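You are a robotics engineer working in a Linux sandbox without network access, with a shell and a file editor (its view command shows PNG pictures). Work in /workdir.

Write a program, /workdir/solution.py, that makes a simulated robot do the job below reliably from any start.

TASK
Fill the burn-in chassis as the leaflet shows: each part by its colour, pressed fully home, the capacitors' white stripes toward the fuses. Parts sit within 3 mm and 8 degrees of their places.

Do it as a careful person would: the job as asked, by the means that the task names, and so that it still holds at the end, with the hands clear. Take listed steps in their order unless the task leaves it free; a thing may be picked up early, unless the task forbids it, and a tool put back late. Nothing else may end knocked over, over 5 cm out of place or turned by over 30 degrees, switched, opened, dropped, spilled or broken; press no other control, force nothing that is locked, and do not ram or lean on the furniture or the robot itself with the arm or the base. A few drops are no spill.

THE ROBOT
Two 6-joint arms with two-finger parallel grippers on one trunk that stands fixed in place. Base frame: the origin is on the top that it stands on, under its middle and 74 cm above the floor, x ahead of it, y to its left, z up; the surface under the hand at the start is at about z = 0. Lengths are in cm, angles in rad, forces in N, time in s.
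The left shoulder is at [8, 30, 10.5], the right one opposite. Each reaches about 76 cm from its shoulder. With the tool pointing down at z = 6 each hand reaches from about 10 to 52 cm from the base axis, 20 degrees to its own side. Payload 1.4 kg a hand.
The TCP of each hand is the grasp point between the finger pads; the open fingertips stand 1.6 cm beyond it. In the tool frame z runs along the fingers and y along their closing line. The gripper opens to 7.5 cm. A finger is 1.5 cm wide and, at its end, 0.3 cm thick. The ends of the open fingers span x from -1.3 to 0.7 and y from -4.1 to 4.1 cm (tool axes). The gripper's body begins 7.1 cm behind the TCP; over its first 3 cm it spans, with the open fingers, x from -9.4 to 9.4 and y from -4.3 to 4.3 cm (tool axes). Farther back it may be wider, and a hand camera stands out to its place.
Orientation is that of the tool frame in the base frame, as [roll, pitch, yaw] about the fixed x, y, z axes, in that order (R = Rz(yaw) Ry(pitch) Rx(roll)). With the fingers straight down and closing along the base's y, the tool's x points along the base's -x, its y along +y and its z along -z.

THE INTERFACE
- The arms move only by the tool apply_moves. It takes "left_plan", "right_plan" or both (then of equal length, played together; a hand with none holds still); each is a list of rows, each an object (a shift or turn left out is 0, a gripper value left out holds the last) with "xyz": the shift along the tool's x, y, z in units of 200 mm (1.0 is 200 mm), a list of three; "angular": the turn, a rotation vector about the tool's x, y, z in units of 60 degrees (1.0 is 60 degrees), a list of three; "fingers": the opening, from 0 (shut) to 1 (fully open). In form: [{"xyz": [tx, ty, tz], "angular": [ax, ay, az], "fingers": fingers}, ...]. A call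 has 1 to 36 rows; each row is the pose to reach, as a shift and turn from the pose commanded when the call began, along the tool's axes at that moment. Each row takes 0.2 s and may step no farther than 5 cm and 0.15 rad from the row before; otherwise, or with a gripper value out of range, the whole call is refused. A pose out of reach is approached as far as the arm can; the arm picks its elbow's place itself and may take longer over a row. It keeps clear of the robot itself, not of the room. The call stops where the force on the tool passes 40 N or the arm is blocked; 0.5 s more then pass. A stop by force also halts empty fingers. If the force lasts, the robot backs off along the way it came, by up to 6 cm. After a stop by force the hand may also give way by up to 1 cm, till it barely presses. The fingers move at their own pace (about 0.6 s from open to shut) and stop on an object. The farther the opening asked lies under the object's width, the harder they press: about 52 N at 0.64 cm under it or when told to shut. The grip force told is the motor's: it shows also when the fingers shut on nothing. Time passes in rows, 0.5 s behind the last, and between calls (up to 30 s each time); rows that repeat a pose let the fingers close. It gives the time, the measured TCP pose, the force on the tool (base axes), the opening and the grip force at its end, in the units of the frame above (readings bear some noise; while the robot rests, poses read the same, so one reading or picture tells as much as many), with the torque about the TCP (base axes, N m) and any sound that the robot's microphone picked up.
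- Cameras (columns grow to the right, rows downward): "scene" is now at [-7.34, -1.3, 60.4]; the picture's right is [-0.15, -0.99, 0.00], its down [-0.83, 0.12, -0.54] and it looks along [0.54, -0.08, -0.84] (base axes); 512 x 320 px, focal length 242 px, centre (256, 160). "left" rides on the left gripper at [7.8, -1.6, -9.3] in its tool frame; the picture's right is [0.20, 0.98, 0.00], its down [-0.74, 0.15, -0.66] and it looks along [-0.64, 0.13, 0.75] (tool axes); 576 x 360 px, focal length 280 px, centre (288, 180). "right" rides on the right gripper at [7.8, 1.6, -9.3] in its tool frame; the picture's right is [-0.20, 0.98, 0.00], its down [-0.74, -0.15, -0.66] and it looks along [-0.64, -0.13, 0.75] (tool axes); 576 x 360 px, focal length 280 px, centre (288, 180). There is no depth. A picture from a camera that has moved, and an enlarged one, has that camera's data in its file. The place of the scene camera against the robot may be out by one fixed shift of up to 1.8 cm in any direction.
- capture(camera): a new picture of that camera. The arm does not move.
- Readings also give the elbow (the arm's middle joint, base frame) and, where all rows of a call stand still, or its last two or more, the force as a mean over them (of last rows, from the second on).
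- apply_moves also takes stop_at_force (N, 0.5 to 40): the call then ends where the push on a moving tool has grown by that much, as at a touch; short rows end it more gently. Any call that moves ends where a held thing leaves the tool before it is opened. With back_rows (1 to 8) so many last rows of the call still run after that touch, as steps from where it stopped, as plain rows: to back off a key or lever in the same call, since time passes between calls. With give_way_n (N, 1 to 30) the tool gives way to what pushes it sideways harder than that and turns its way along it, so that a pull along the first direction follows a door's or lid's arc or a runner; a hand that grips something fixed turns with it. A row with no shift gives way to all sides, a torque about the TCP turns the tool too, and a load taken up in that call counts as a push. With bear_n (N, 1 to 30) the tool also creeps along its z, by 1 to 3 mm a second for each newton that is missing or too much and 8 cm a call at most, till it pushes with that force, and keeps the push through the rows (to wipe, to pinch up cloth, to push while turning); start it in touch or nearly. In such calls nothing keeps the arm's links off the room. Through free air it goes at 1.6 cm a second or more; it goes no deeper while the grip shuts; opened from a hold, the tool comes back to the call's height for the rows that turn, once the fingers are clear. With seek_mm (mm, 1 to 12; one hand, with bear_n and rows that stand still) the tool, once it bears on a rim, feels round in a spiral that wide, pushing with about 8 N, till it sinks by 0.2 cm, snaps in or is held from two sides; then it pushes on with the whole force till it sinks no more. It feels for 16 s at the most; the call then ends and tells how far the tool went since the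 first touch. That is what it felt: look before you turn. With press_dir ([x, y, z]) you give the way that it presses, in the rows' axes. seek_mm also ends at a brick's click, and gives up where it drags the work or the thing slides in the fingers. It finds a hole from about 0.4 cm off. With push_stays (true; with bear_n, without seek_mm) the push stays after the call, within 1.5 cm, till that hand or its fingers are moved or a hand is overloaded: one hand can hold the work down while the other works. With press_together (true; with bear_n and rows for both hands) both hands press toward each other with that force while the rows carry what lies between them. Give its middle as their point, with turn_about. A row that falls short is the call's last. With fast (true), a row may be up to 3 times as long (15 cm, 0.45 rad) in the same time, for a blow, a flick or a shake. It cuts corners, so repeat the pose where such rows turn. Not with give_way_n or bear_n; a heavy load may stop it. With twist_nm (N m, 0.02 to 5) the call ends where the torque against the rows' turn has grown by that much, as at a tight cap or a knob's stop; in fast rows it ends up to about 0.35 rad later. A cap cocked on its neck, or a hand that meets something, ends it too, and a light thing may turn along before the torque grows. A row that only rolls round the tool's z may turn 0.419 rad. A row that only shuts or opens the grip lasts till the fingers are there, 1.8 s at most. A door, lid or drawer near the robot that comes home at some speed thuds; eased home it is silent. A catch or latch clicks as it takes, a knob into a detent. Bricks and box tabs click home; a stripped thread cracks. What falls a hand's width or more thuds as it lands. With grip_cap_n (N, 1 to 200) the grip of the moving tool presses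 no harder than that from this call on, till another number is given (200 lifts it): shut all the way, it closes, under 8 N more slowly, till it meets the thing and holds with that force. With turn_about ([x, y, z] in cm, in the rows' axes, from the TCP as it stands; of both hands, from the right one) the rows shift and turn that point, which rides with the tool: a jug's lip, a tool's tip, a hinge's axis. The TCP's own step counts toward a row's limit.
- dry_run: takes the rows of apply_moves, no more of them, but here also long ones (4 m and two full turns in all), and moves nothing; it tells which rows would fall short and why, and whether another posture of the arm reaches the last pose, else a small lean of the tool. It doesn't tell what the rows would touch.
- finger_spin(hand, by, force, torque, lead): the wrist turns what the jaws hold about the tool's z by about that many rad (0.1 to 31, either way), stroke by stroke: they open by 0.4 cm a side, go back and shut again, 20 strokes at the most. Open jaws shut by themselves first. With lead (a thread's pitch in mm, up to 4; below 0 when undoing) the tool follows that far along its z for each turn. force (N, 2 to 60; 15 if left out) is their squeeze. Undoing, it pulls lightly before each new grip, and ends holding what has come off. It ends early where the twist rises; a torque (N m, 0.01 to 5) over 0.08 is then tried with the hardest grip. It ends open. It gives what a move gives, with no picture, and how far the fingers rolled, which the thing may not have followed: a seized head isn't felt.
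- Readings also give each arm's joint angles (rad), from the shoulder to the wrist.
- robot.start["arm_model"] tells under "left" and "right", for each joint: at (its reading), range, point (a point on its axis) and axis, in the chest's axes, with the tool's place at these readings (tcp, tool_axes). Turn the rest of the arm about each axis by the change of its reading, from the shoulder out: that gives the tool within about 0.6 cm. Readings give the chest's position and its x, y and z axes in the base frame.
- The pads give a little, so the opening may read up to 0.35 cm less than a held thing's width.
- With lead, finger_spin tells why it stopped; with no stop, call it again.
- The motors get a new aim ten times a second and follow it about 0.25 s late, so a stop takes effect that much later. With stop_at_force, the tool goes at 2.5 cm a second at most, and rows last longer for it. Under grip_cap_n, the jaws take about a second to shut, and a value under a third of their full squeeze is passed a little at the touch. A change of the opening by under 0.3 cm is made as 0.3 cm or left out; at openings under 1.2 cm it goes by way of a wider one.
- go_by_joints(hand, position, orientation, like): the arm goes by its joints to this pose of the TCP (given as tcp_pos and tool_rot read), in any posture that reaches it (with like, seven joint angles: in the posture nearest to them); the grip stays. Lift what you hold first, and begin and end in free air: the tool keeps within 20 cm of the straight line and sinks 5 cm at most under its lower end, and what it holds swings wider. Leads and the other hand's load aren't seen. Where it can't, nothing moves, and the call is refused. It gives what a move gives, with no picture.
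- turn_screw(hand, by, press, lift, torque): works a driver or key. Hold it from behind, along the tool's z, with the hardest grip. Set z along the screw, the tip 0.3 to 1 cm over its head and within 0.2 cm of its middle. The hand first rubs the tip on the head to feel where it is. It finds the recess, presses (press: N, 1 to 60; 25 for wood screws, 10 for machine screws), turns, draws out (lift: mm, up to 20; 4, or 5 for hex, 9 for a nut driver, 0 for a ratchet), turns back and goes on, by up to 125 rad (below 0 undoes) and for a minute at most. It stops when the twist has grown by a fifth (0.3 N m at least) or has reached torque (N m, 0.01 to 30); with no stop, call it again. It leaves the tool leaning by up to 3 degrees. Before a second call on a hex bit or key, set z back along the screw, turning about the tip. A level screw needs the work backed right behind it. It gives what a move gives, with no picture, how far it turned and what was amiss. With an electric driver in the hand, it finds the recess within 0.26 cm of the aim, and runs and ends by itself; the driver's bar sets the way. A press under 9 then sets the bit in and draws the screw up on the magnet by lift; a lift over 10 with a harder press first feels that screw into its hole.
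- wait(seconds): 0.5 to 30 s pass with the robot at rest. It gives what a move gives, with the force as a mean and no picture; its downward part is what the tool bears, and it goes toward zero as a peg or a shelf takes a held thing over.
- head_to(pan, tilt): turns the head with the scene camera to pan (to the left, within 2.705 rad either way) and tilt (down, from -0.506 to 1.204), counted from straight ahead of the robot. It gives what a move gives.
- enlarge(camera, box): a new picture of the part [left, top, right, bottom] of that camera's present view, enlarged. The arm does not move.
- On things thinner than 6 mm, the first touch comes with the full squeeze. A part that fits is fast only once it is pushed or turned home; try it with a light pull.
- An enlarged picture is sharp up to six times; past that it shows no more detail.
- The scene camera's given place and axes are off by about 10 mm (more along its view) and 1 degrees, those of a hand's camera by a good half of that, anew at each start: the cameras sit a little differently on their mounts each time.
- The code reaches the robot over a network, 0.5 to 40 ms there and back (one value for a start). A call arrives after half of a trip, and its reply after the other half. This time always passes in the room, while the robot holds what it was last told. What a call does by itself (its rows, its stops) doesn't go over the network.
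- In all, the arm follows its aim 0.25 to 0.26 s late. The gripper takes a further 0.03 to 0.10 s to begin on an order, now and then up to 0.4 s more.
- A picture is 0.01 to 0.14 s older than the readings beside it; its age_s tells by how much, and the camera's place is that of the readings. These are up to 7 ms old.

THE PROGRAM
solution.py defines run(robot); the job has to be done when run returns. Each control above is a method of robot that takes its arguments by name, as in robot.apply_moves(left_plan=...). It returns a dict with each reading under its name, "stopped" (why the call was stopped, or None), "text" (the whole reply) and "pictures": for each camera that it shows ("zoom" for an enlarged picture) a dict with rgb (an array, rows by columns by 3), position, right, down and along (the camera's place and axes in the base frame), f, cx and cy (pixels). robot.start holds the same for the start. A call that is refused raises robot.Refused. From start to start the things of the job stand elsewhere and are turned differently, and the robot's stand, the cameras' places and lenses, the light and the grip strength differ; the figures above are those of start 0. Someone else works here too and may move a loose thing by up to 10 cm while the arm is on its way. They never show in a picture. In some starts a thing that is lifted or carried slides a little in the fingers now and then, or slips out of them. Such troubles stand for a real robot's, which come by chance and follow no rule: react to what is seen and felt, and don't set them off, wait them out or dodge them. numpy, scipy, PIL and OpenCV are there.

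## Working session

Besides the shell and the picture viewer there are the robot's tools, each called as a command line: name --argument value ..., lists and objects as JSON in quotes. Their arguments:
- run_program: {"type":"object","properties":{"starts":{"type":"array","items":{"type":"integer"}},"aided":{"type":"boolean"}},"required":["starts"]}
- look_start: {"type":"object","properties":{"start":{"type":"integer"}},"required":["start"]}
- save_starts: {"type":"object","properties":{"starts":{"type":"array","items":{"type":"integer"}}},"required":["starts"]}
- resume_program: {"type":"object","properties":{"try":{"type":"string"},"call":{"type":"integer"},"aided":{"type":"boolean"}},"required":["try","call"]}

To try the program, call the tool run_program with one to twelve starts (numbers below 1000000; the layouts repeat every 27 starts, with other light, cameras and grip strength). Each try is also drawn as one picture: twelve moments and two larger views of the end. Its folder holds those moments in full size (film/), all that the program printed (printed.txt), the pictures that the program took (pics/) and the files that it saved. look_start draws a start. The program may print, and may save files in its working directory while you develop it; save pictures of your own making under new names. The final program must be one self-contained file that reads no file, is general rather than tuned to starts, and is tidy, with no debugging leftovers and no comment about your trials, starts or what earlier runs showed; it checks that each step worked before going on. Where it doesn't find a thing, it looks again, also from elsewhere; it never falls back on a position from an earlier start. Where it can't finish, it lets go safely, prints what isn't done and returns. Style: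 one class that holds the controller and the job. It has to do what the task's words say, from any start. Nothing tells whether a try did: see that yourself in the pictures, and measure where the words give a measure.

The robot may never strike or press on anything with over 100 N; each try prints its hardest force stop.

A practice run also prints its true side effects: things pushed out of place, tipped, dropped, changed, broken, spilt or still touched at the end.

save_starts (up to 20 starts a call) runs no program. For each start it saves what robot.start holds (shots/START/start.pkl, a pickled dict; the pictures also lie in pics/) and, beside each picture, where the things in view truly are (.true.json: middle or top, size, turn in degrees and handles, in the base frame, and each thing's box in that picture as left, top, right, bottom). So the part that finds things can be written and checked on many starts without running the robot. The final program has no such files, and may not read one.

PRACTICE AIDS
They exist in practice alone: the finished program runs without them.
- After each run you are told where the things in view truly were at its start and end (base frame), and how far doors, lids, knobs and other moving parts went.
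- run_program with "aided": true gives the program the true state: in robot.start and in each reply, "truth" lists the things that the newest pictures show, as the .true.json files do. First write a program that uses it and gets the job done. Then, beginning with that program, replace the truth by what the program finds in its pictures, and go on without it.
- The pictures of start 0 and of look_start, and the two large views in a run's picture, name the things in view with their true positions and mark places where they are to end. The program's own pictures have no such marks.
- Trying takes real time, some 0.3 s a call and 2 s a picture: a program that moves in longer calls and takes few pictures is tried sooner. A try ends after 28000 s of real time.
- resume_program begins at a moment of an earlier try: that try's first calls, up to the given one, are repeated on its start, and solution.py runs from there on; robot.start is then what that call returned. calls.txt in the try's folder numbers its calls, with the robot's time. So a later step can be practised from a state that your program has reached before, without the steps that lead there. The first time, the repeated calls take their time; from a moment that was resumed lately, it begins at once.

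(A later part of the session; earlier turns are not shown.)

```bash
cd /workdir && cat src/40_plan.py src/50_ctl.py
```

```text
# ---------------------------------------------------------------- grips: poses of a part in the tool frame

PAD = grid(np.arange(-2.6, 0.7, 0.15), [0], np.arange(TIP - 0.075, -0.7, -0.15))
PAD = PAD[PAD[:, 0] > np.interp(-PAD[:, 2], -FINGER[:, 0], FINGER[:, 1])]
PAD_GIVE = 0.08  # by how much the opening reads less than a held part's width
HOVER = 0.6  # how high the pins are lined up over their holes
BACK_OFF = 4.5  # how far a hand draws back from a part that it has passed on
# The forces that the joints are asked for, their friction included: to get the pins into their
# holes, to push the part in while it is held, and to press on its top.
ENTERING_FORCE = 16
SEATING_FORCES = (21, 27, 33)
PRESSING_FORCES = (22, 38)
PATIENCE = 12  # setbacks after which a socket is given up
NEVER = 99.0  # the cost of what cannot be done
GRASP_TOLERANCE = np.array([0.08, 0.08, 0.1, 0.03, 0.03, 0.03])
SEAT_TOLERANCE = np.array([0.02, 0.02, 0.12, 0.018, 0.018, 0.018])


def grip_set(shape, leans, rolls, spots, depths):
    """Grips with the fingertips so deep beyond a spot on the part's axis; angles in degrees."""
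    lean, roll, spot, depth = grid(leans, rolls, spots, depths).T
    return (rigid(about(EY, np.radians(lean)), (TIP - depth)[:, None] * EZ)
            @ rigid(about(EZ, np.radians(roll)), -spot[:, None] * shape.half[2] * EZ))


def pick_grips(shape):
    rolls = range(0, 360, 15 if shape.name == "capacitor" else 90)
    grips = grip_set(shape, range(0, 360, 15), rolls, (-0.45, 0, 0.45), (0, 0.15, 0.3, 0.5, 0.8))
    return grips[grip_costs(shape, grips) < NEVER]


def passing_grips(shape):
    """The grips with which a hand may take a part from the other."""
    rolls = range(0, 360, 30 if shape.name == "capacitor" else 90)
    grips = np.r_[grip_set(shape, (-36, -18, 0, 18, 36), rolls, [-1], (1.15, 1.7)),
                  grip_set(shape, (-150, 180, 150), rolls, [1], (1.15, 1.6)),
                  grip_set(shape, (-90, 90), rolls, [0.45], [0.5])]
    return grips[grip_costs(shape, grips) < NEVER]


def grip_widths(shape, grips):
    if shape.name == "capacitor":
        return np.full(grips.shape[:-2], 2 * shape.half[0])
    half = shape.half + 0.07 * (shape.name == "fuse") + KINDS[shape.name].pin / 2 * EZ
    return 2 * half[abs(grips[..., 1, :3]).argmax(-1)]


def grip_costs(shape, grips):
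    """How unsure the grips are, by the area on which the pads hold."""
    points = abs(carry(invert(grips), PAD))
    held = (points < shape.half - 0.08).all(-1)
    if shape.name == "capacitor":
        held &= length(points[..., :2]) < 0.45
    area = held.sum(-1) * 0.15 ** 2
    return np.where(area > 0.55, 0.9 * ramp(area, 2.0, 0.55) ** 2, NEVER)


def entry(shape, grip):
    """How far the fingertips go past the nearest point of the part to get to the grip."""
    return TIP - carry(grip, np.r_[shape.body.points, shape.tips])[:, 2].min()


def twins(shape):
    """The turns that leave a part the same."""
    return np.array([np.eye(4)] if shape.name == "capacitor" else [np.eye(4), HALF_TURN])


def squared(shape, grips):
    """The grips as they are once both pads lie flat on the part."""
    across = grips[..., 1, :3] * (1, 1, 0) + 1e-9 * EX
    if shape.name != "capacitor":
        across = across * (abs(across) == abs(across).max(-1, keepdims=True))
    across = (grips[..., :3, :3] @ unit(across)[..., None])[..., 0]
    spin = unit(np.cross(across, EY)) * np.arccos(across[..., 1:2].clip(-1, 1))
    return nudge(grips, np.concatenate([-grips[..., :3, 3] * EY, spin], -1))


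def finger_room(shape, grips, tools, bodies, slack=0.0, opened=0.0):
    """How far the fingers, wider than the part by the slack on each side, are from the bodies."""
    widths, room = grip_widths(shape, grips), np.zeros(len(grips))
    for width in np.unique(widths):
        points = carry(tools[widths == width], finger_points(width + 2 * slack, opened))
        room[widths == width] = distance(bodies, points, 1.5).min(-1)
    return room


def hand_room(shape, grips, others):
    """How far a hand at each of the grips is from a second hand at each of the others."""
    def one_way(first, second):
        tools, widths = invert(second), grip_widths(shape, second)
        points = [carry(tool, np.r_[finger_points(width, 0.45), OUTPOSTS]) for tool, width in zip(tools, widths)]
        points, own = np.array(points), grip_widths(shape, first)
        hands = {width: hand_bodies(width, (-1, 1), 0.45) for width in np.unique(own)}
        return np.array([distance(hands[width], carry(grip, points), 1.0).min(-1) for grip, width in zip(first, own)])

    return np.minimum(one_way(grips, others), one_way(others, grips).T)


def fit_held(view, part, width, rng):
    """The grip on a part that best explains a view in the tool frame and the fingers' opening."""
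    shape = part.shape
    seen = witness(view, shape, part.colour, part.pose)

    def belief(grips, prior):
        steps = gap(prior, grips)
        return -0.12 * ramp(length(steps[..., 3:]), 0.08, 0.4) - 0.06 * ramp(length(steps[..., :3]), 0.2, 0.7)

    def fit_near(prior):
        scatter = np.array([0.3, 0, 0.3, 0.1, 0.15, 0.1])
        found = climb(lambda grips: rate(seen, squared(shape, grips)) + belief(grips, prior),
                      nudge(prior, rng.normal(size=(400, 6)) * scatter * 1.3), scatter / 1.5, 16, rng)
        fits = [refine_held(view, part, grip) for grip in [prior] + distinct(shape, squared(shape, found), 4)]
        for fit in fits:
            fit.score = rate(seen, fit.pose[None], True)[0] + 0.5 * (fit.share - 1) + belief(fit.pose, prior)
        return max(fits, key=lambda fit: fit.score)

    fit = fit_near(squared(shape, part.pose))
    misfit = (grip_widths(shape, fit.pose @ shape.turns) - PAD_GIVE - width) / 0.2
    part.votes = part.votes + vote(seen, fit.pose) - 0.3 * np.minimum(misfit ** 2, 4)
    if part.votes.max() > part.votes[0] + 0.03:
        best = shape.turns[part.votes.argmax()]
        part.votes = part.votes[abs(best @ shape.turns[:, None] - shape.turns).sum((2, 3)).argmin(1)]
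        fit = fit_near(squared(shape, fit.pose @ best))
    fit.shown = tinted_share(view, part, fit.pose)
    return fit


def refine_held(view, part, grip):
    """Fit a held part's outline; it can slide and swing between the pads, and a round one can roll."""
    square = squared(part.shape, grip)
    frame = rigid(about(EY, np.arctan2(square[0, 2], square[2, 2])))
    slack = [0.3, 0.04, 0.3, 0.02, 0.1, 0.3 if part.shape.name == "capacitor" else 0.02]
    fit = refine([reframed(view, frame)], part.shape, part.colour, invert(frame) @ grip, slack,
                 (0.25, 0.2, 0.12, 0.08, 0.05), invert(frame) @ square)
    fit.pose = frame @ fit.pose
    return fit


def fit_offered(view, part, pose, rng):
    """The pose of a part in the other hand, which holds it at about this pose."""
    shape = part.shape
    seen = witness(view, shape, part.colour, pose)
    scatter = np.array([0.45, 0.45, 0.45, 0.04, 0.04, 0.04])
    found = climb(lambda poses: rate(seen, poses) - 0.02 * length(gap(pose, poses) / scatter).clip(max=5),
                  nudge(pose, rng.normal(size=(500, 6)) * scatter), scatter / 2, 12, rng)[0]
    fit = refine([view], shape, part.colour, found, [0.2, 0.2, 0.2, 0.03, 0.03, 0.03],
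                 prior=rigid(pose[:3, :3], found[:3, 3]))
    fit.votes = vote(seen, fit.pose)
    return fit


def seated_height(view, part, home):
    """How far a part stands above its place; far if it is not seen in the socket, the right way round."""
    seen = witness(view, part.shape, part.colour, home)
    poses = shift(np.arange(0, KINDS[part.shape.name].pin + 0.2, 0.1)[:, None] * EZ) @ home
    fit = refine([view], part.shape, part.colour, poses[rate(seen, poses, True).argmax()],
                 [0.04, 0.04, 0.5, 0.02, 0.02, 0.05], (0.2, 0.12, 0.08, 0.05))
    right, turned = rate(seen, fit.pose @ [np.eye(4), HALF_TURN], True)
    height = fit.pose[2, 3] - home[2, 3]
    standing = apart(part.shape, fit.pose, shift(height * EZ) @ home) < 0.6
    return height if standing and fit.share > 0.35 and right > max(-0.1, turned - 0.06) else FAR


class ChassisFiller:
    """The controller of both arms and the job. A setback is raised as a RuntimeError."""

    def __init__(self, robot):
        self.robot = robot
        self.rng = np.random.default_rng(1)
        start = robot.start
        chest = rigid(np.array(start["chest axes"]).T, start["chest position"])
        self.head = Record(name="scene", pose=None, gains=np.ones(3), lens=start["pictures"]["scene"])
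        self.arms = []
        for name, side in (("left", -1), ("right", 1)):
            self.arms.append(Record(
                name=name, side=side, chain=make_chain(start["arm_model"][name], chest), gains=np.ones(3),
                lens=start["pictures"][name], sense=np.zeros(6), opening=OPEN, held=None, sightings=[]))
        self.read(start)
        for arm in self.arms:
            arm.mount = invert(forward(arm.chain, arm.q)[0]) @ camera_pose(arm.lens)
        self.stand = np.eye(4)
        self.errors = np.zeros(len(ERROR_SIZES))
        self.set_errors(self.errors)
        self.chassis = None
        self.leaflet = []
        self.wanted = {}  # the colour for each socket
        self.loose = []
        self.placed = {}  # the part in each socket
        self.done = set()  # the sockets whose parts are home
        self.setbacks = dict.fromkeys(SOCKETS, 0)
        self.tables = {}
        self.meetings = None

    def other(self, arm):
        return self.arms[arm is self.arms[0]]

    # ------------------------------------------------------------ joint control

    def read(self, reply):
        """Take in the readings of a reply."""
        for arm in self.arms:
            spin = Rotation.from_euler("xyz", reply[arm.name + "_tool_rot"]).as_matrix()
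            arm.q = inverse(arm.chain, rigid(spin, reply[arm.name + "_tcp_pos"]))[0]
            arm.angles = arm.q - PLAY * arm.sense
            arm.width = reply[arm.name + "_width"]
            arm.force = np.array(reply[arm.name + "_wrist_force"])

    def anchor(self, arm):
        """Command the pose that the arm is in, so that later rows start from a known pose."""
        arm.aim = np.clip(arm.q, arm.chain.low + 0.01, arm.chain.high - 0.01)
        pose = forward(arm.chain, arm.aim)[0]
        try:
            self.read(self.robot.go_by_joints(
                hand=arm.name, position=pose[:3, 3].tolist(),
                orientation=Rotation.from_matrix(pose[:3, :3]).as_euler("xyz").tolist()))
            arm.adrift = False
        except self.robot.Refused:
            arm.aim, arm.adrift = arm.q, True

    def play(self, arm, aims, opening=None, **options):
        """Send the joints through these aims; a move that is cut short is a setback."""
        path = [arm.aim]
        for aim in np.clip(aims, arm.chain.low + 0.005, arm.chain.high - 0.005):
            poses = forward(arm.chain, np.linspace(path[-1], aim, 9))[0]
            steps = gap(poses[:-1], poses[1:])
            rows = 8 * max(length(steps[:, :3]).max() / 4.6, length(steps[:, 3:]).max() / 0.14)
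            path += list(np.linspace(path[-1], aim, int(rows) + 2)[1:])
        while len(path) > 1:
            poses = forward(arm.chain, np.array(path[:37]))[0]
            steps = gap(np.eye(4), invert(poses[0]) @ poses[1:])
            steps = steps[np.maximum.accumulate(length(steps[:, 3:])) < 2.9]  # under half a turn a call
            plan = [{"xyz": (step[:3] / 20).tolist(), "angular": (step[3:] * 3 / np.pi).tolist()} for step in steps]
            if opening is not None:
                arm.opening = min(opening, OPEN)
                plan[0]["fingers"] = arm.opening / OPEN
            reply = self.robot.apply_moves(**{arm.name + "_plan": plan}, **options)
            self.read(reply)
            path = path[len(plan):]
            arm.aim = path[0]
            if reply["stopped"] or "out of reach" in reply["text"] or "would meet" in reply["text"]:
                for each in self.arms:  # a stop changes the commanded pose of both hands
                    self.anchor(each)
                raise RuntimeError(reply["stopped"] or "the arm fell short")

    def drive(self, arm, path, opening=None):
        """Take the links along a path of angles, each aim leading by what friction holds back."""
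        aims, aim, reached = [], arm.aim, arm.angles
        for angles in path:
            moving = abs(angles - reached) > 0.001
            arm.sense = np.where(moving, np.sign(angles - reached), arm.sense)
            reached = np.where(moving, angles, reached)
            aim = np.where(moving, angles + arm.sense * (friction_lag(arm.chain, angles) + PLAY), aim)
            aims.append(aim)
        self.play(arm, aims + [aim], opening)

    def relax(self, arm):
        """Aim each joint at where it is, so that it does not creep on."""
        self.play(arm, [arm.q])

    def set_fingers(self, arm, opening):
        self.play(arm, [arm.aim], opening)

    def tool(self, arm, angles=None):
        """The tool's pose in the world, now or at the given angles."""
        angles = arm.angles if angles is None else angles
        return arm.base @ forward(arm.chain, angles + arm.offsets)[0] @ arm.tip

    def solve(self, arm, poses):
        """The angles for tool poses in the world, and how far these are from a limit."""
        angles, reachable = inverse(arm.chain, invert(arm.base) @ poses @ invert(arm.tip))
        angles = angles - arm.offsets
        margins = np.minimum(angles - arm.chain.low, arm.chain.high - angles) - (0, 0, 0, 0, 0.25, 0)
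        return angles, np.where(reachable, margins.min(-1), -1.0)

    def glide(self, arm, goal, step=1.0):
        """Take the tool straight toward a pose, so many cm a row, as far as the arm reaches."""
        start = self.tool(arm)
        way = gap(start, goal)
        count = int(max(length(way[:3]), length(way[3:]) * 12) / step) + 1
        angles, margins = self.solve(arm, nudge(start, np.arange(1, count + 1)[:, None] / count * way))
        within = np.flatnonzero(margins > -0.05)
        if not len(within):
            raise RuntimeError("the pose is out of reach")
        self.drive(arm, angles[:within[-1] + 1])

    def press(self, arm, point, *forces):
        """Push a point of the tool straight down with each of the forces in turn, then ease off."""
        try:
            for force in forces:
                spot = carry(forward(arm.chain, arm.q)[0], [point])[0]
                aim = arm.q - force * jacobian(arm.chain, arm.q, spot)[2] / STIFFNESS
                self.play(arm, np.r_[np.linspace(arm.aim, aim, 6)[1:], [aim] * 2])
            self.relax(arm)
        except RuntimeError:
            pass  # the robot has eased off by itself; what the push did is looked at next

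    def best_step(self, arm, grip, goal, tolerance):
        """The step of the joints that most surely takes what rides at the grip to the goal.

        Each joint that moves adds its scatter, so a small step is left to the finest joints.
        """
        pose = self.tool(arm) @ grip
        rates = gap(pose, self.tool(arm, arm.angles + 1e-4 * np.eye(6)) @ grip).T * 1e4 / tolerance[:, None]
        error = gap(pose, goal) / tolerance
        choices = grid(*[(0, 1)] * 6)
        steps = np.linalg.pinv(rates * choices[:, None], 1e-6) @ error
        misses = length(steps @ rates.T - error) ** 2 + choices @ (length(rates.T) * SCATTER) ** 2
        ends = arm.angles + steps
        allowed = (((ends > arm.chain.low + 0.02) & (ends < arm.chain.high - 0.02)) | (choices == 0)).all(1)
        return steps[np.argmin(misses + 1e6 * ~(allowed & (abs(steps).max(1) < 0.3)))]

    def steer(self, arm, goal, tolerance, tries=2):
        """Bring the tool to a nearby pose, within the tolerance of each coordinate if it can."""
        for _ in range(tries):
            if length(gap(self.tool(arm), goal) / tolerance) < 1.5:
                break
            step = self.best_step(arm, np.eye(4), goal, tolerance)
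            if step.any():
                self.drive(arm, np.linspace(arm.angles, arm.angles + step, 3)[1:])

    # ------------------------------------------------------------ what stands where, and routes through it

    def hand(self, arm):
        """The bodies of the gripper and of what it holds, where they are now."""
        bodies = hand_bodies(arm.width, [arm.side]) + (part_bodies(arm.held) if arm.held else [])
        return [moved(body, self.tool(arm)) for body in bodies]

    def limbs(self, arm, angles=None):
        lines = limb_points(arm.chain, (arm.angles if angles is None else angles) + arm.offsets)
        return [limb_body(carry(arm.base, line)) for line in lines]

    def frame(self, arm):
        """What stands still around the robot itself."""
        return [moved(body, arm.base) for body in (TRUNK, AISLE)]

    def home(self, socket):
        return self.chassis @ home_pose(socket)

    def loose_bodies(self, without=None):
        return [body for part in self.loose if part is not without for body in part_bodies(part)]

    def fittings(self, without=None):
        """The leaflet and the parts in their sockets."""
        return self.leaflet + [moved(part.shape.body, self.home(socket))
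                               for socket, part in self.placed.items() if part is not without]

    def furniture(self):
        """What stands on the kit board, besides the parts."""
        return HOLDER_BODIES + [moved(body, self.chassis) for body in CHASSIS_BODIES]

    def things(self, without=None):
        """The table and all that is on it, if need be without one part."""
        if self.chassis is None:
            return []
        return GROUND + self.furniture() + self.fittings(without) + self.loose_bodies(without)

    def obstacles(self, arm):
        other = self.other(arm)
        return self.things() + self.frame(arm) + self.hand(other) + self.limbs(other)

    def headroom(self, arm, angles, bodies, width=OPEN):
        """How far the arm, with what it holds, is from the bodies at each of these angles."""
        points = [finger_points(width), bulk_points([arm.side])]
        points += [body.points for body in part_bodies(arm.held)] if arm.held else []
        hand = distance(bodies, carry(self.tool(arm, angles), np.concatenate(points)), 6.0).min(-1)
        limbs = limb_points(arm.chain, angles + arm.offsets)[:, 1:].reshape(len(angles), -1, 3)
        limbs = distance(bodies, carry(arm.base, limbs), 6.0 + LIMB).min(-1) - LIMB
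        return np.min([hand, limbs, own_room(arm.chain, angles)], 0)

    def route(self, arm, goal, width):
        """Angles to pass through, so that the arm gets to the goal clear of everything."""
        bodies, start, up = self.obstacles(arm), arm.angles, -SHOULDER
        routes = [[start + a * up, goal + b * up] for a, b in product((0, 0.12, 0.25, 0.45), repeat=2)]
        routes += [[start + 0.15 * up, (start + goal) / 2 + 0.3 * up + detour, goal + 0.15 * up]
                   for detour in self.rng.normal(size=(30, 6)) * (0.25, 0.25, 0.3, 0.4, 0.3, 0.3)]
        routes = [np.clip([start, *vias, goal], arm.chain.low + 0.02, arm.chain.high - 0.02) for vias in routes]
        best, least = None, np.inf
        for vias in sorted(routes, key=lambda vias: (abs(np.diff(vias, axis=0)) @ (3, 3, 2, 1, 1, 1)).sum()):
            angles = np.concatenate([np.linspace(a, b, int(abs(b - a) @ (30, 30, 20, 12, 10, 6) / 1.5) + 2)
                                     for a, b in zip(vias, vias[1:])])
            room = self.headroom(arm, angles, bodies, width)
            poses = self.tool(arm, angles)
            gone = np.cumsum(np.r_[0, length(gap(poses[:-1], poses[1:]) * (1, 1, 1, 8, 8, 8))])
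            needed = np.minimum(room[0] + 0.2 * gone, room[-1] + 0.2 * (gone[-1] - gone)).clip(max=2.8)
            if (needed - room).max() < least:
                best, least = vias, (needed - room).max()
            if least < 0.3:
                break
        if least > 2:
            raise RuntimeError("there is no clear way")
        return best[1:]

    def travel(self, arm, goal, opening=None):
        """Take the arm to these angles through free air."""
        vias = self.route(arm, goal, max(arm.width, opening or 0))
        self.drive(arm, np.repeat(vias, 2, axis=0)[:-1], opening)
        if arm.adrift:
            self.anchor(arm)

    def park(self, arm):
        goal = inverse(arm.chain, PARKING[arm.name])[0]
        if abs(goal - arm.angles).max() > 0.05:
            self.travel(arm, goal)
```

```bash
cd /workdir && cat src/55_cal.py src/60_plan.py
```

```text
    # ------------------------------------------------------------ cameras and calibration

    def camera(self, eye):
        return eye.pose if eye is self.head else self.tool(eye) @ eye.mount

    def look(self, eye, target=None, zoom=1.0):
        """A view from the head or a hand, enlarged around the target if there is one."""
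        if target is None:
            return make_view(self.robot.capture(camera=eye.name)["pictures"][eye.name], self.camera(eye), eye.gains)
        size = np.array(eye.lens["rgb"].shape[1::-1])
        local = carry(invert(self.camera(eye)), [target])[0]
        pixel = (eye.lens["cx"], eye.lens["cy"]) + eye.lens["f"] * local[:2] / max(local[2], 1)
        corner = np.clip(pixel - size / zoom / 2, 0, size - size / zoom)
        reply = self.robot.enlarge(camera=eye.name, box=np.r_[corner, corner + size / zoom].tolist())
        return make_view(reply["pictures"]["zoom"], self.camera(eye), eye.gains)

    def arm_bodies(self):
        return [body for arm in self.arms for body in self.hand(arm) + self.limbs(arm)]

    def screens(self, eye):
        """The robot's bodies that can hide things from this camera."""
        if eye is self.head:
            return self.arm_bodies()
        own = finger_bodies(eye.width) + (part_bodies(eye.held) if eye.held else [])
        other = self.other(eye)
        return [moved(body, self.tool(eye)) for body in own] + self.hand(other) + self.limbs(other)

    def sights(self, arm, target, near, far, room):
        """Angles at which the hand's camera looks at the target, with so much room around the arm."""
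        back = unit(self.rng.normal(size=(900, 3)) * (0.5, 0.5, 0.2) + EZ)
        right = unit(np.cross(back, self.rng.normal(size=back.shape)))
        cameras = rigid(np.stack([right, np.cross(right, back), -back], -1),
                        target + back * self.rng.uniform(near, far, (len(back), 1)))
        angles, margins = self.solve(arm, cameras @ invert(arm.mount))
        angles = angles[margins > 0.1][:150]
        return angles[self.headroom(arm, angles, self.obstacles(arm)) > room] if len(angles) else angles

    def set_errors(self, errors):
        """Apply errors of the robot's stand and of each arm's joints, base and tool to the model."""
        errors = errors * ERROR_SIZES
        for arm, (offsets, base, tip) in zip(self.arms, errors[6:].reshape(2, 3, 6)):
            arm.offsets, arm.tip = offsets, nudge(np.eye(4), tip)
            arm.base = nudge(np.eye(4), errors[:6]) @ self.stand @ nudge(np.eye(4), base)

    def learn(self, arm, camera):
        """Refit the model of the arms, given that this hand's camera is now at this pose."""
        def misses(errors):
            self.set_errors(errors)
            found = [errors]
            for arm in self.arms:
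                if arm.sightings:
                    angles, poses = map(np.array, zip(*arm.sightings))
                    miss = gap(poses, self.tool(arm, angles)) / (0.06, 0.06, 0.06, 0.004, 0.004, 0.004)
                    found.append((miss / (1 + (miss / 3) ** 2) ** 0.25).ravel())
            return np.concatenate(found)

        arm.sightings = [(angles, pose) for angles, pose in arm.sightings if length(angles - arm.angles) > 0.1]
        arm.sightings.append((arm.angles, camera @ invert(arm.mount)))
        self.errors = least_squares(misses, self.errors, max_nfev=12).x
        self.set_errors(self.errors)

    def find_mount(self, arm):
        """Find where the camera sits on the hand, by the fingertips open and shut."""
        for x, y in ((15, 17), (12, 12), (19, 22), (22, 12)):
            pose = rigid(about(EZ, arm.side) @ DOWN, (x, -y * arm.side, 11))
            self.travel(arm, inverse(arm.chain, pose)[0])
            views, widths = [], []
            for opening in (0, OPEN):
                self.play(arm, [arm.aim] * 6, opening)
                views.append(self.look(arm, carry(self.tool(arm), [APEX])[0], 2.2))
                widths.append(arm.width)
            mount = fit_mount(views, widths[1], arm.mount)
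            if mount is not None:
                arm.mount = mount
                return
        raise RuntimeError(f"the {arm.name} camera does not show the fingertips")

    def calibrate(self, arm):
        """Look at the chassis from many postures, to learn where the arm truly is."""
        colours = []
        for _ in range(14):
            known = len(arm.sightings)
            if known == 7:
                arm.gains = BOARD_COLOUR / np.median(np.concatenate(colours), 0)
                return
            target = np.array([0, -3 * arm.side, PANEL_TOP]) + self.rng.normal(size=3) * (1.5, 2, 0)
            sights = self.sights(arm, target, 19, 34, 5.5 if known < 2 else 3.5)
            if not len(sights):
                continue
            novelty = [length((sights - angles) * (2, 1.5, 1.5, 1, 1, 0.6)) for angles, _ in arm.sightings]
            merit = (np.min(novelty, 0) if known else 0) - 0.3 * length(sights - arm.angles)
            self.travel(arm, sights[np.argmax(merit)])
            view = mask_off(self.look(arm), self.screens(arm))
            fit = fit_chassis(view, self.rng, 2.0 if known < 2 else 0.8)
            if fit:
                view.pose = fit.camera
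                self.learn(arm, fit.camera)
                colours.append(board_colours(mask_off(view, self.things() + self.screens(arm))))
        raise RuntimeError(f"the {arm.name} camera does not show the chassis")

    # ------------------------------------------------------------ finding things

    def turn_head(self, pan, tilt):
        """Turn the head; gives its view in the base frame."""
        self.read(self.robot.head_to(pan=float(pan), tilt=float(tilt)))
        picture = self.robot.capture(camera="scene")["pictures"]["scene"]
        self.head.pose = camera_pose(picture)
        return make_view(picture, self.head.pose, self.head.gains)

    def find_chassis(self):
        """Find the chassis, turn the head to it and set the world frame on it."""
        for pan, tilt in product((-0.25, 0.35, -0.85), (0.95, 0.65)):
            for guess in chassis_guesses(self.turn_head(pan, tilt)):
                ahead = guess[:3, 3] - self.head.pose[:3, 3]
                whole = self.turn_head(np.arctan2(ahead[1], ahead[0]), np.arctan2(-ahead[2], length(ahead[:2])))
                view = self.look(self.head, guess[:3, 3] + PANEL_TOP * EZ, 3.5)
                ways = reframed(view, guess), reframed(view, guess @ HALF_TURN)
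                fits = [fit for fit in (fit_chassis(way, self.rng, 1.0) for way in ways) if fit]
                if fits:
                    self.head.pose = whole.pose = max(fits, key=lambda fit: fit.matched).camera
                    self.chassis, self.stand = np.eye(4), invert(levelled(view.pose @ invert(self.head.pose)))
                    self.set_errors(self.errors)
                    self.meetings = self.stand @ rigid(Rotation.random(6000, random_state=self.rng).as_matrix(),
                                                       self.rng.uniform(*MEETING_ZONE, (6000, 3)))
                    colours = board_colours(mask_off(whole, self.things() + self.arm_bodies()))
                    self.head.gains = BOARD_COLOUR / np.median(colours, 0)
                    return
        raise RuntimeError("the chassis was not found")

    def read_leaflet(self):
        """Find the leaflet and read from it which colour goes into each socket."""
        for y, zoom in product((-15, 5, -35, 25), (3, 2)):
            for _, sheet in leaflet_panels(self.look(self.head, (20, y, 6), zoom)):
                view = self.look(self.head, sheet[:3, 3] + np.mean(PANEL_LEVELS) * EZ, 6)
                for quad, sheet in leaflet_panels(view):
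                    self.wanted = read_panel(view, quad) or {}
                    if self.wanted:
                        self.leaflet = [solid(carry(sheet, LEAFLET))]
                        return
        raise RuntimeError("the leaflet could not be read")

    def align(self, eye, view):
        """Set a view in its true place by the sockets, and note if the chassis has moved; False if they don't show."""
        masked = mask_off(view, self.fittings() + self.loose_bodies() + self.screens(eye))
        guesses = [(self.chassis, doubt) for doubt in (0.3, 0.8, 2.0)]
        if eye is self.head:
            guesses += [(guess if guess[0, 0] > 0 else guess @ HALF_TURN, 1.0) for guess in chassis_guesses(view)]
        best = None
        for guess, doubt in guesses:
            fit = fit_chassis(reframed(masked, guess), self.rng, doubt)
            if fit and (best is None or fit.matched > 1.1 * best.matched):
                best = fit
            if best and best.share > 0.68:
                break
        if best is None:
            return False
        chassis = levelled(view.pose @ invert(best.camera))
        if length(gap(self.chassis, chassis) * (1, 1, 1, 12, 12, 12)) > 0.3:
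            self.chassis = chassis
        view.pose = self.chassis @ best.camera
        return True

    def supports(self, place, without=None):
        """The bodies near a place on which a part could rest."""
        return [body for body in self.things(without) if distance([body], place[None], 6)[0] < 6]

    def belongs(self, part, socket):
        return (part.shape.name, part.colour) == (SOCKETS[socket][0], self.wanted[socket])

    def register(self, part):
        """Note a part that has been found: as placed if it stands in a socket that it belongs in."""
        for socket in SOCKETS:
            home = self.home(socket)
            raised = shift(np.clip(part.pose[2, 3] - home[2, 3], 0, KINDS[part.shape.name].pin) * EZ) @ home
            if socket not in self.placed and self.belongs(part, socket) and apart(part.shape, part.pose, raised) < 0.6:
                self.placed[socket] = part
                return
        self.loose.append(part)

    def collect(self, eye, view):
        """Bring the list of loose parts up to date with a view."""
        screens = self.screens(eye)
        self.loose = [part for part in self.loose if still_there(mask_off(view, self.things(part) + screens), part)]
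        tried = np.zeros((0, 3))
        while len(tried) < 20:
            spots = coloured_spots(view, self.fittings() + self.loose_bodies() + screens)
            spot = next((spot for spot in spots if (length(tried - spot.place) > 1).all()), None)
            if spot is None:
                break
            tried = np.r_[tried, [spot.place]]
            close = self.look(eye, spot.place, 6 if eye is self.head else 2.2)
            close = mask_off(close, self.things() + screens)
            part = recognise([close], spot.place, spot.colour, self.supports(spot.place), self.rng)
            if part:
                part.view, part.misses = close, 0
                self.register(part)

    def survey(self):
        """With the arms out of the way, look at the chassis and over the whole table with the head."""
        for arm in self.arms:
            self.park(arm)
        view = self.look(self.head, self.chassis[:3, 3] + PANEL_TOP * EZ, 3.5)
        self.align(self.head, view)
        for socket, part in self.placed.items():
            part.pose = self.home(socket)
            if not still_there(mask_off(view, self.things(part) + self.arm_bodies()), part):
                self.done.discard(socket)
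        for x, y in ((6, 0), (4, 27), (4, -27), (-18, 22), (-18, -22)):
            self.collect(self.head, self.look(self.head, (x, y, 0), 2))

    # ------------------------------------------------------------ planning

    def blindness(self, arm, tools):
        """The cost of having few sockets in the hand camera's picture at each of these poses."""
        local = carry(invert(tools @ arm.mount) @ self.chassis, SOCKET_SPOTS)
        field = 0.9 * np.array([arm.lens["cx"], arm.lens["cy"]]) / arm.lens["f"]
        return ramp((abs(local[..., :2]) < local[..., 2:] * field).all(-1).sum(-1), 6, 2) ** 2

    def seating_costs(self, arm, part, grips, socket):
        """How hard it is to seat the part with each of the grips."""
        shape, tools = part.shape, self.home(socket) @ invert(grips)
        lift = shift((KINDS[shape.name].pin + HOVER + 0.3) * EZ)
        margins = np.minimum(self.solve(arm, tools)[1], self.solve(arm, lift @ tools)[1])
        lean = np.arccos(grips[:, 2, 2].clip(-1, 1))
        costs = np.full(len(grips), NEVER)
        fine = np.flatnonzero((margins > 0.02) & (lean < 0.85))
        if len(fine):
            grips, tools, bodies = grips[fine], tools[fine], self.things(part)
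            room = finger_room(shape, grips, tools, bodies, opened=0.35)
            bulk = distance(bodies, carry(tools, bulk_points([arm.side]))).min(-1)
            tips = carry(invert(grips), [TIP * EZ, (TIP - 1) * EZ - 0.4 * EX])
            slant = np.arccos(np.sum(unit(grips[:, :3, 3] - arm.mount[:3, 3]) * grips[:, :3, 2], 1))
            costs[fine] = (ramp(slant, 0.7, 0.25) ** 2 + 0.6 * lean[fine] ** 2 + self.blindness(arm, lift @ tools)
                           + 0.8 * ramp(margins[fine], 0.15, 0.02) ** 2
                           + 0.8 * ramp(room, 0.6, 0.1) ** 2 + 0.5 * ramp(bulk, 2, 0.7)
                           + ramp(length(tips[..., :2].mean(1)), 0.4, 1.4) + grip_costs(shape, grips)
                           + NEVER * ((room < 0.1) | (bulk < 0.7) | (slant < 0.22)))
        return costs

    def plan_press(self, arm, socket):
        """The best pose in which the shut fingertips stand on the part in the socket, and their lowest point."""
        part = self.placed[socket]
        yaw, lean = grid(spread(np.pi, 0.25), np.linspace(-0.6, 0.6, 9)).T
        spins = np.r_[[self.tool(arm)[:3, :3]], about(EZ, yaw) @ about(EY, lean) @ DOWN]
        points = np.outer(np.interp(spins[:, 2, 0], (-0.1, 0.1), FINGER[0, 2:0:-1]), EX) + TIP * EZ
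        tools = rigid(spins, self.home(socket)[:3, 3] + part.shape.half[2] * EZ) @ shift(-points)
        raised = shift((KINDS[part.shape.name].pin + 0.4) * EZ) @ tools
        angles, margins = self.solve(arm, np.array([tools, raised]))
        room = self.headroom(arm, angles[0], self.things(part) + self.frame(arm), 0)
        costs = (3 * (1 + spins[:, 2, 2]) + 0.4 * length(angles[1] - arm.angles) + self.blindness(arm, raised)
                 + ramp(margins.min(0), 0.15, 0.02) ** 2 + ramp(room, 1.2, 0.3) ** 2
                 + 0.3 * part.misses * self.rng.random(len(tools)) + NEVER * ((margins.min(0) < 0.02) | (room < 0.3)))
        best = costs.argmin()
        return Record(cost=costs[best], arm=arm, tool=tools[best], point=points[best], raised=angles[1, best])

    def meeting_merits(self, arm, grip, meetings):
        """How well the arm, with this grip, holds the part at each of the poses and backs off from it."""
        tools = meetings @ invert(grip)
        angles, margins = self.solve(arm, tools)
        fine = (margins > 0) & (carry(tools, OUTPOSTS)[..., 2].min(-1) > 7.5)
        merits = np.full(len(tools), -1, np.float32)
        if fine.any():
            backed = self.solve(arm, tools[fine] @ shift(-BACK_OFF * EZ))[1]
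            merits[fine] = np.min([margins[fine], backed + 0.05, 1.45 - angles[fine, 2]], 0).clip(max=0.3)
        return merits

    def passing_costs(self, arm, shape, grips):
        """The cost of passing the part from this arm, at each of the grips, to each grip of the other."""
        table = self.passing_table(shape)
        room = hand_room(shape, grips, table.grips)
        reach = np.zeros(room.shape)
        for i, grip in enumerate(grips):
            merits = self.meeting_merits(arm, grip, self.meetings)
            clear, useful = np.flatnonzero(room[i] > 0.15), merits > 0.05
            both = np.minimum(table.merits[self.other(arm).name][clear][:, useful], merits[useful])
            reach[i, clear] = both.max(1, initial=0)
        return (1 + 1.5 * ramp(room, 0.7, 0.15) ** 2 + 0.8 * ramp(reach, 0.3, 0.08) ** 2
                + 0.5 * grip_costs(shape, table.grips) + NEVER * (reach < 0.08))

    def passing_table(self, shape):
        """The grips for passing a kind of part, and what it costs to go from one to the next."""
        if shape.name not in self.tables:
            grips = passing_grips(shape)
            merits = {arm.name: np.array([self.meeting_merits(arm, grip, self.meetings) for grip in grips])
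                      for arm in self.arms}
            table = self.tables[shape.name] = Record(grips=grips, merits=merits)
            table.costs = {arm.name: self.passing_costs(arm, shape, grips) for arm in self.arms}
        return self.tables[shape.name]

    def direct_costs(self, arm, part, grips, socket):
        return np.array([self.seating_costs(arm, part, grips @ twin, socket) for twin in twins(part.shape)])

    def indirect_costs(self, arm, part, grips, socket):
        """The cost of getting the part home by way of each grip of the other hand."""
        table = self.passing_table(part.shape)
        left = direct = {each.name: self.direct_costs(each, part, table.grips, socket).min(0) for each in self.arms}
        for _ in range(2):
            onward = {each.name: (table.costs[each.name] + left[self.other(each).name]).min(1) for each in self.arms}
            left = {name: np.minimum(direct[name], onward[name]) for name in direct}
        return self.passing_costs(arm, part.shape, grips) + left[self.other(arm).name]

    def pick_options(self, arm, part):
        """The best ways for the arm to take hold of a loose part, with the slack of the open fingers."""
        shape, loose = part.shape, self.loose_bodies(part)
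        walls = self.furniture() + self.fittings() + self.frame(arm)
        grips = pick_grips(shape)
        grips = grips[(part.pose @ invert(grips))[:, 2, 2] < -0.35]
        tools = part.pose @ invert(grips)
        angles, margins = self.solve(arm, np.array([tools, tools @ shift(-4.5 * EZ), shift(2 * EZ) @ tools]))
        keep = np.flatnonzero(margins.min(0) > 0.03)
        keep = keep[finger_room(shape, grips[keep], tools[keep], GROUND, 0.4) > -0.03]
        if not len(keep):
            return None
        grips, tools, angles, margins = grips[keep], tools[keep], angles[:, keep], margins.min(0)[keep]
        slacks, costs = np.array([0.3, 0.5, 0.8]), []
        for slack in slacks:
            room = np.minimum(finger_room(shape, grips, tools, walls, slack), slack)
            crowd = finger_room(shape, grips, tools, loose, slack)
            costs.append(1.5 * ramp(room, 0.7, 0) ** 2 + 6 * np.maximum(-room, 0) + NEVER * (room < -0.3)
                         + 2 * ramp(crowd, 0.4, -0.6) ** 2)
        bulk = distance(GROUND + walls + loose, carry(tools, bulk_points([arm.side]))).min(-1)
        folded = np.minimum(own_room(arm.chain, angles[0]), own_room(arm.chain, angles[1]))
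        slacks, costs = slacks[np.argmin(costs, 0)], np.min(costs, 0)
        costs += (grip_costs(shape, grips) + 0.6 * (1 + tools[:, 2, 2]) + 0.5 * ramp(margins, 0.15, 0.03) ** 2
                  + 0.6 * abs(tools[:, 2, 1]) + 0.5 * ramp(bulk, 2, 0.5) + NEVER * ((bulk < 0.5) | (folded < 0.5)))
        chosen = []
        for i in np.argsort(costs)[:np.sum(costs < NEVER)]:
            if len(chosen) < 36 and all(abs(gap(tools[i], tools[chosen])) @ (1, 1, 0.2, 3, 3, 3) > 0.6):
                chosen.append(i)
        return Record(grips=grips[chosen], slacks=slacks[chosen], costs=costs[chosen]) if chosen else None

    def plan_pick(self, arms, parts, socket, near=None):
        """The cheapest way to get one of the parts into the socket, starting near a pose if given."""
        best = Record(cost=NEVER)
        for arm, part in product(arms, parts):
            options = self.pick_options(arm, part)
            if options is None:
                continue
            tools = part.pose @ invert(options.grips)
            costs = options.costs + 0.7 * part.misses + 0.1 * part.misses * self.rng.normal(size=len(tools))
            if near is not None:
                costs = costs + 0.4 * ramp(length(gap(near, tools)[:, 3:]), 0.1, 0.7)
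            onward = self.direct_costs(arm, part, options.grips, socket).min(0)
            if costs.min() + 1 < min(best.cost, (costs + onward).min()):
                onward = np.minimum(onward, self.indirect_costs(arm, part, options.grips, socket).min(1))
            i = np.argmin(costs + onward)
            if costs[i] + onward[i] < best.cost:
                opening = grip_widths(part.shape, options.grips[i]) + 2 * options.slacks[i]
                best = Record(cost=costs[i] + onward[i], arm=arm, part=part, socket=socket, tool=tools[i],
                              grip=options.grips[i], opening=opening, onward=onward[i])
        return best if best.cost < NEVER else None

    def arms_apart(self, arm, angles, others):
        """How far each arm's links stay from the other arm, at each pair of this arm's angles and the other's."""
        limbs, hands = [], []
        for each, q in ((arm, angles), (self.other(arm), others)):
            limbs.append(carry(each.base, limb_points(each.chain, q + each.offsets).reshape(len(q), -1, 3)))
            hands.append(carry(self.tool(each, q), OUTPOSTS))
        pairs = (limbs[0], limbs[1], 2 * LIMB), (limbs[0], hands[1], LIMB), (limbs[1], hands[0], LIMB)
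        return np.min([length(a[:, None] - b[:, :, None]).min((1, 2)) - radius for a, b, radius in pairs], 0)

    def plan_meeting(self, giver, costs):
        """Where the hands meet for the cheapest pass: the giver's angles and the taker's grip."""
        taker, part = self.other(giver), giver.held
        table, bodies = self.passing_table(part.shape), self.things() + self.frame(giver)
        own = self.meeting_merits(giver, part.pose, self.meetings)

        def score(meetings):
            holding = self.solve(giver, meetings @ invert(part.pose))[0]
            room = [self.headroom(giver, holding, bodies, 4)]
            for back in (0, 7):
                taking = self.solve(taker, meetings @ invert(grip) @ shift(-back * EZ))[0]
                room += [self.headroom(taker, taking, bodies, 4), self.arms_apart(giver, holding, taking) - 0.7]
            merits = np.min([self.meeting_merits(giver, part.pose, meetings), self.meeting_merits(taker, grip, meetings),
                             0.06 * (np.min(room, 0) - 1)], 0)
            return merits + (merits > 0.06) * (1 - 0.01 * meetings[:, 2, 3] - 0.02 * length(holding - giver.angles))

        for i in np.argsort(costs)[:min(np.sum(costs < NEVER), 12)]:
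            grip, merits = table.grips[i], np.minimum(own, table.merits[taker.name][i])
            seeds = self.meetings[np.argsort(-merits)[:min(np.sum(merits > 0), 100)]]
            best = climb(score, seeds, np.repeat((3, 0.25), 3), 6, self.rng)[:1]
            if score(best)[0] > 0.06:
                return self.solve(giver, best[0] @ invert(part.pose))[0], grip
        raise RuntimeError("the hands cannot meet")
```

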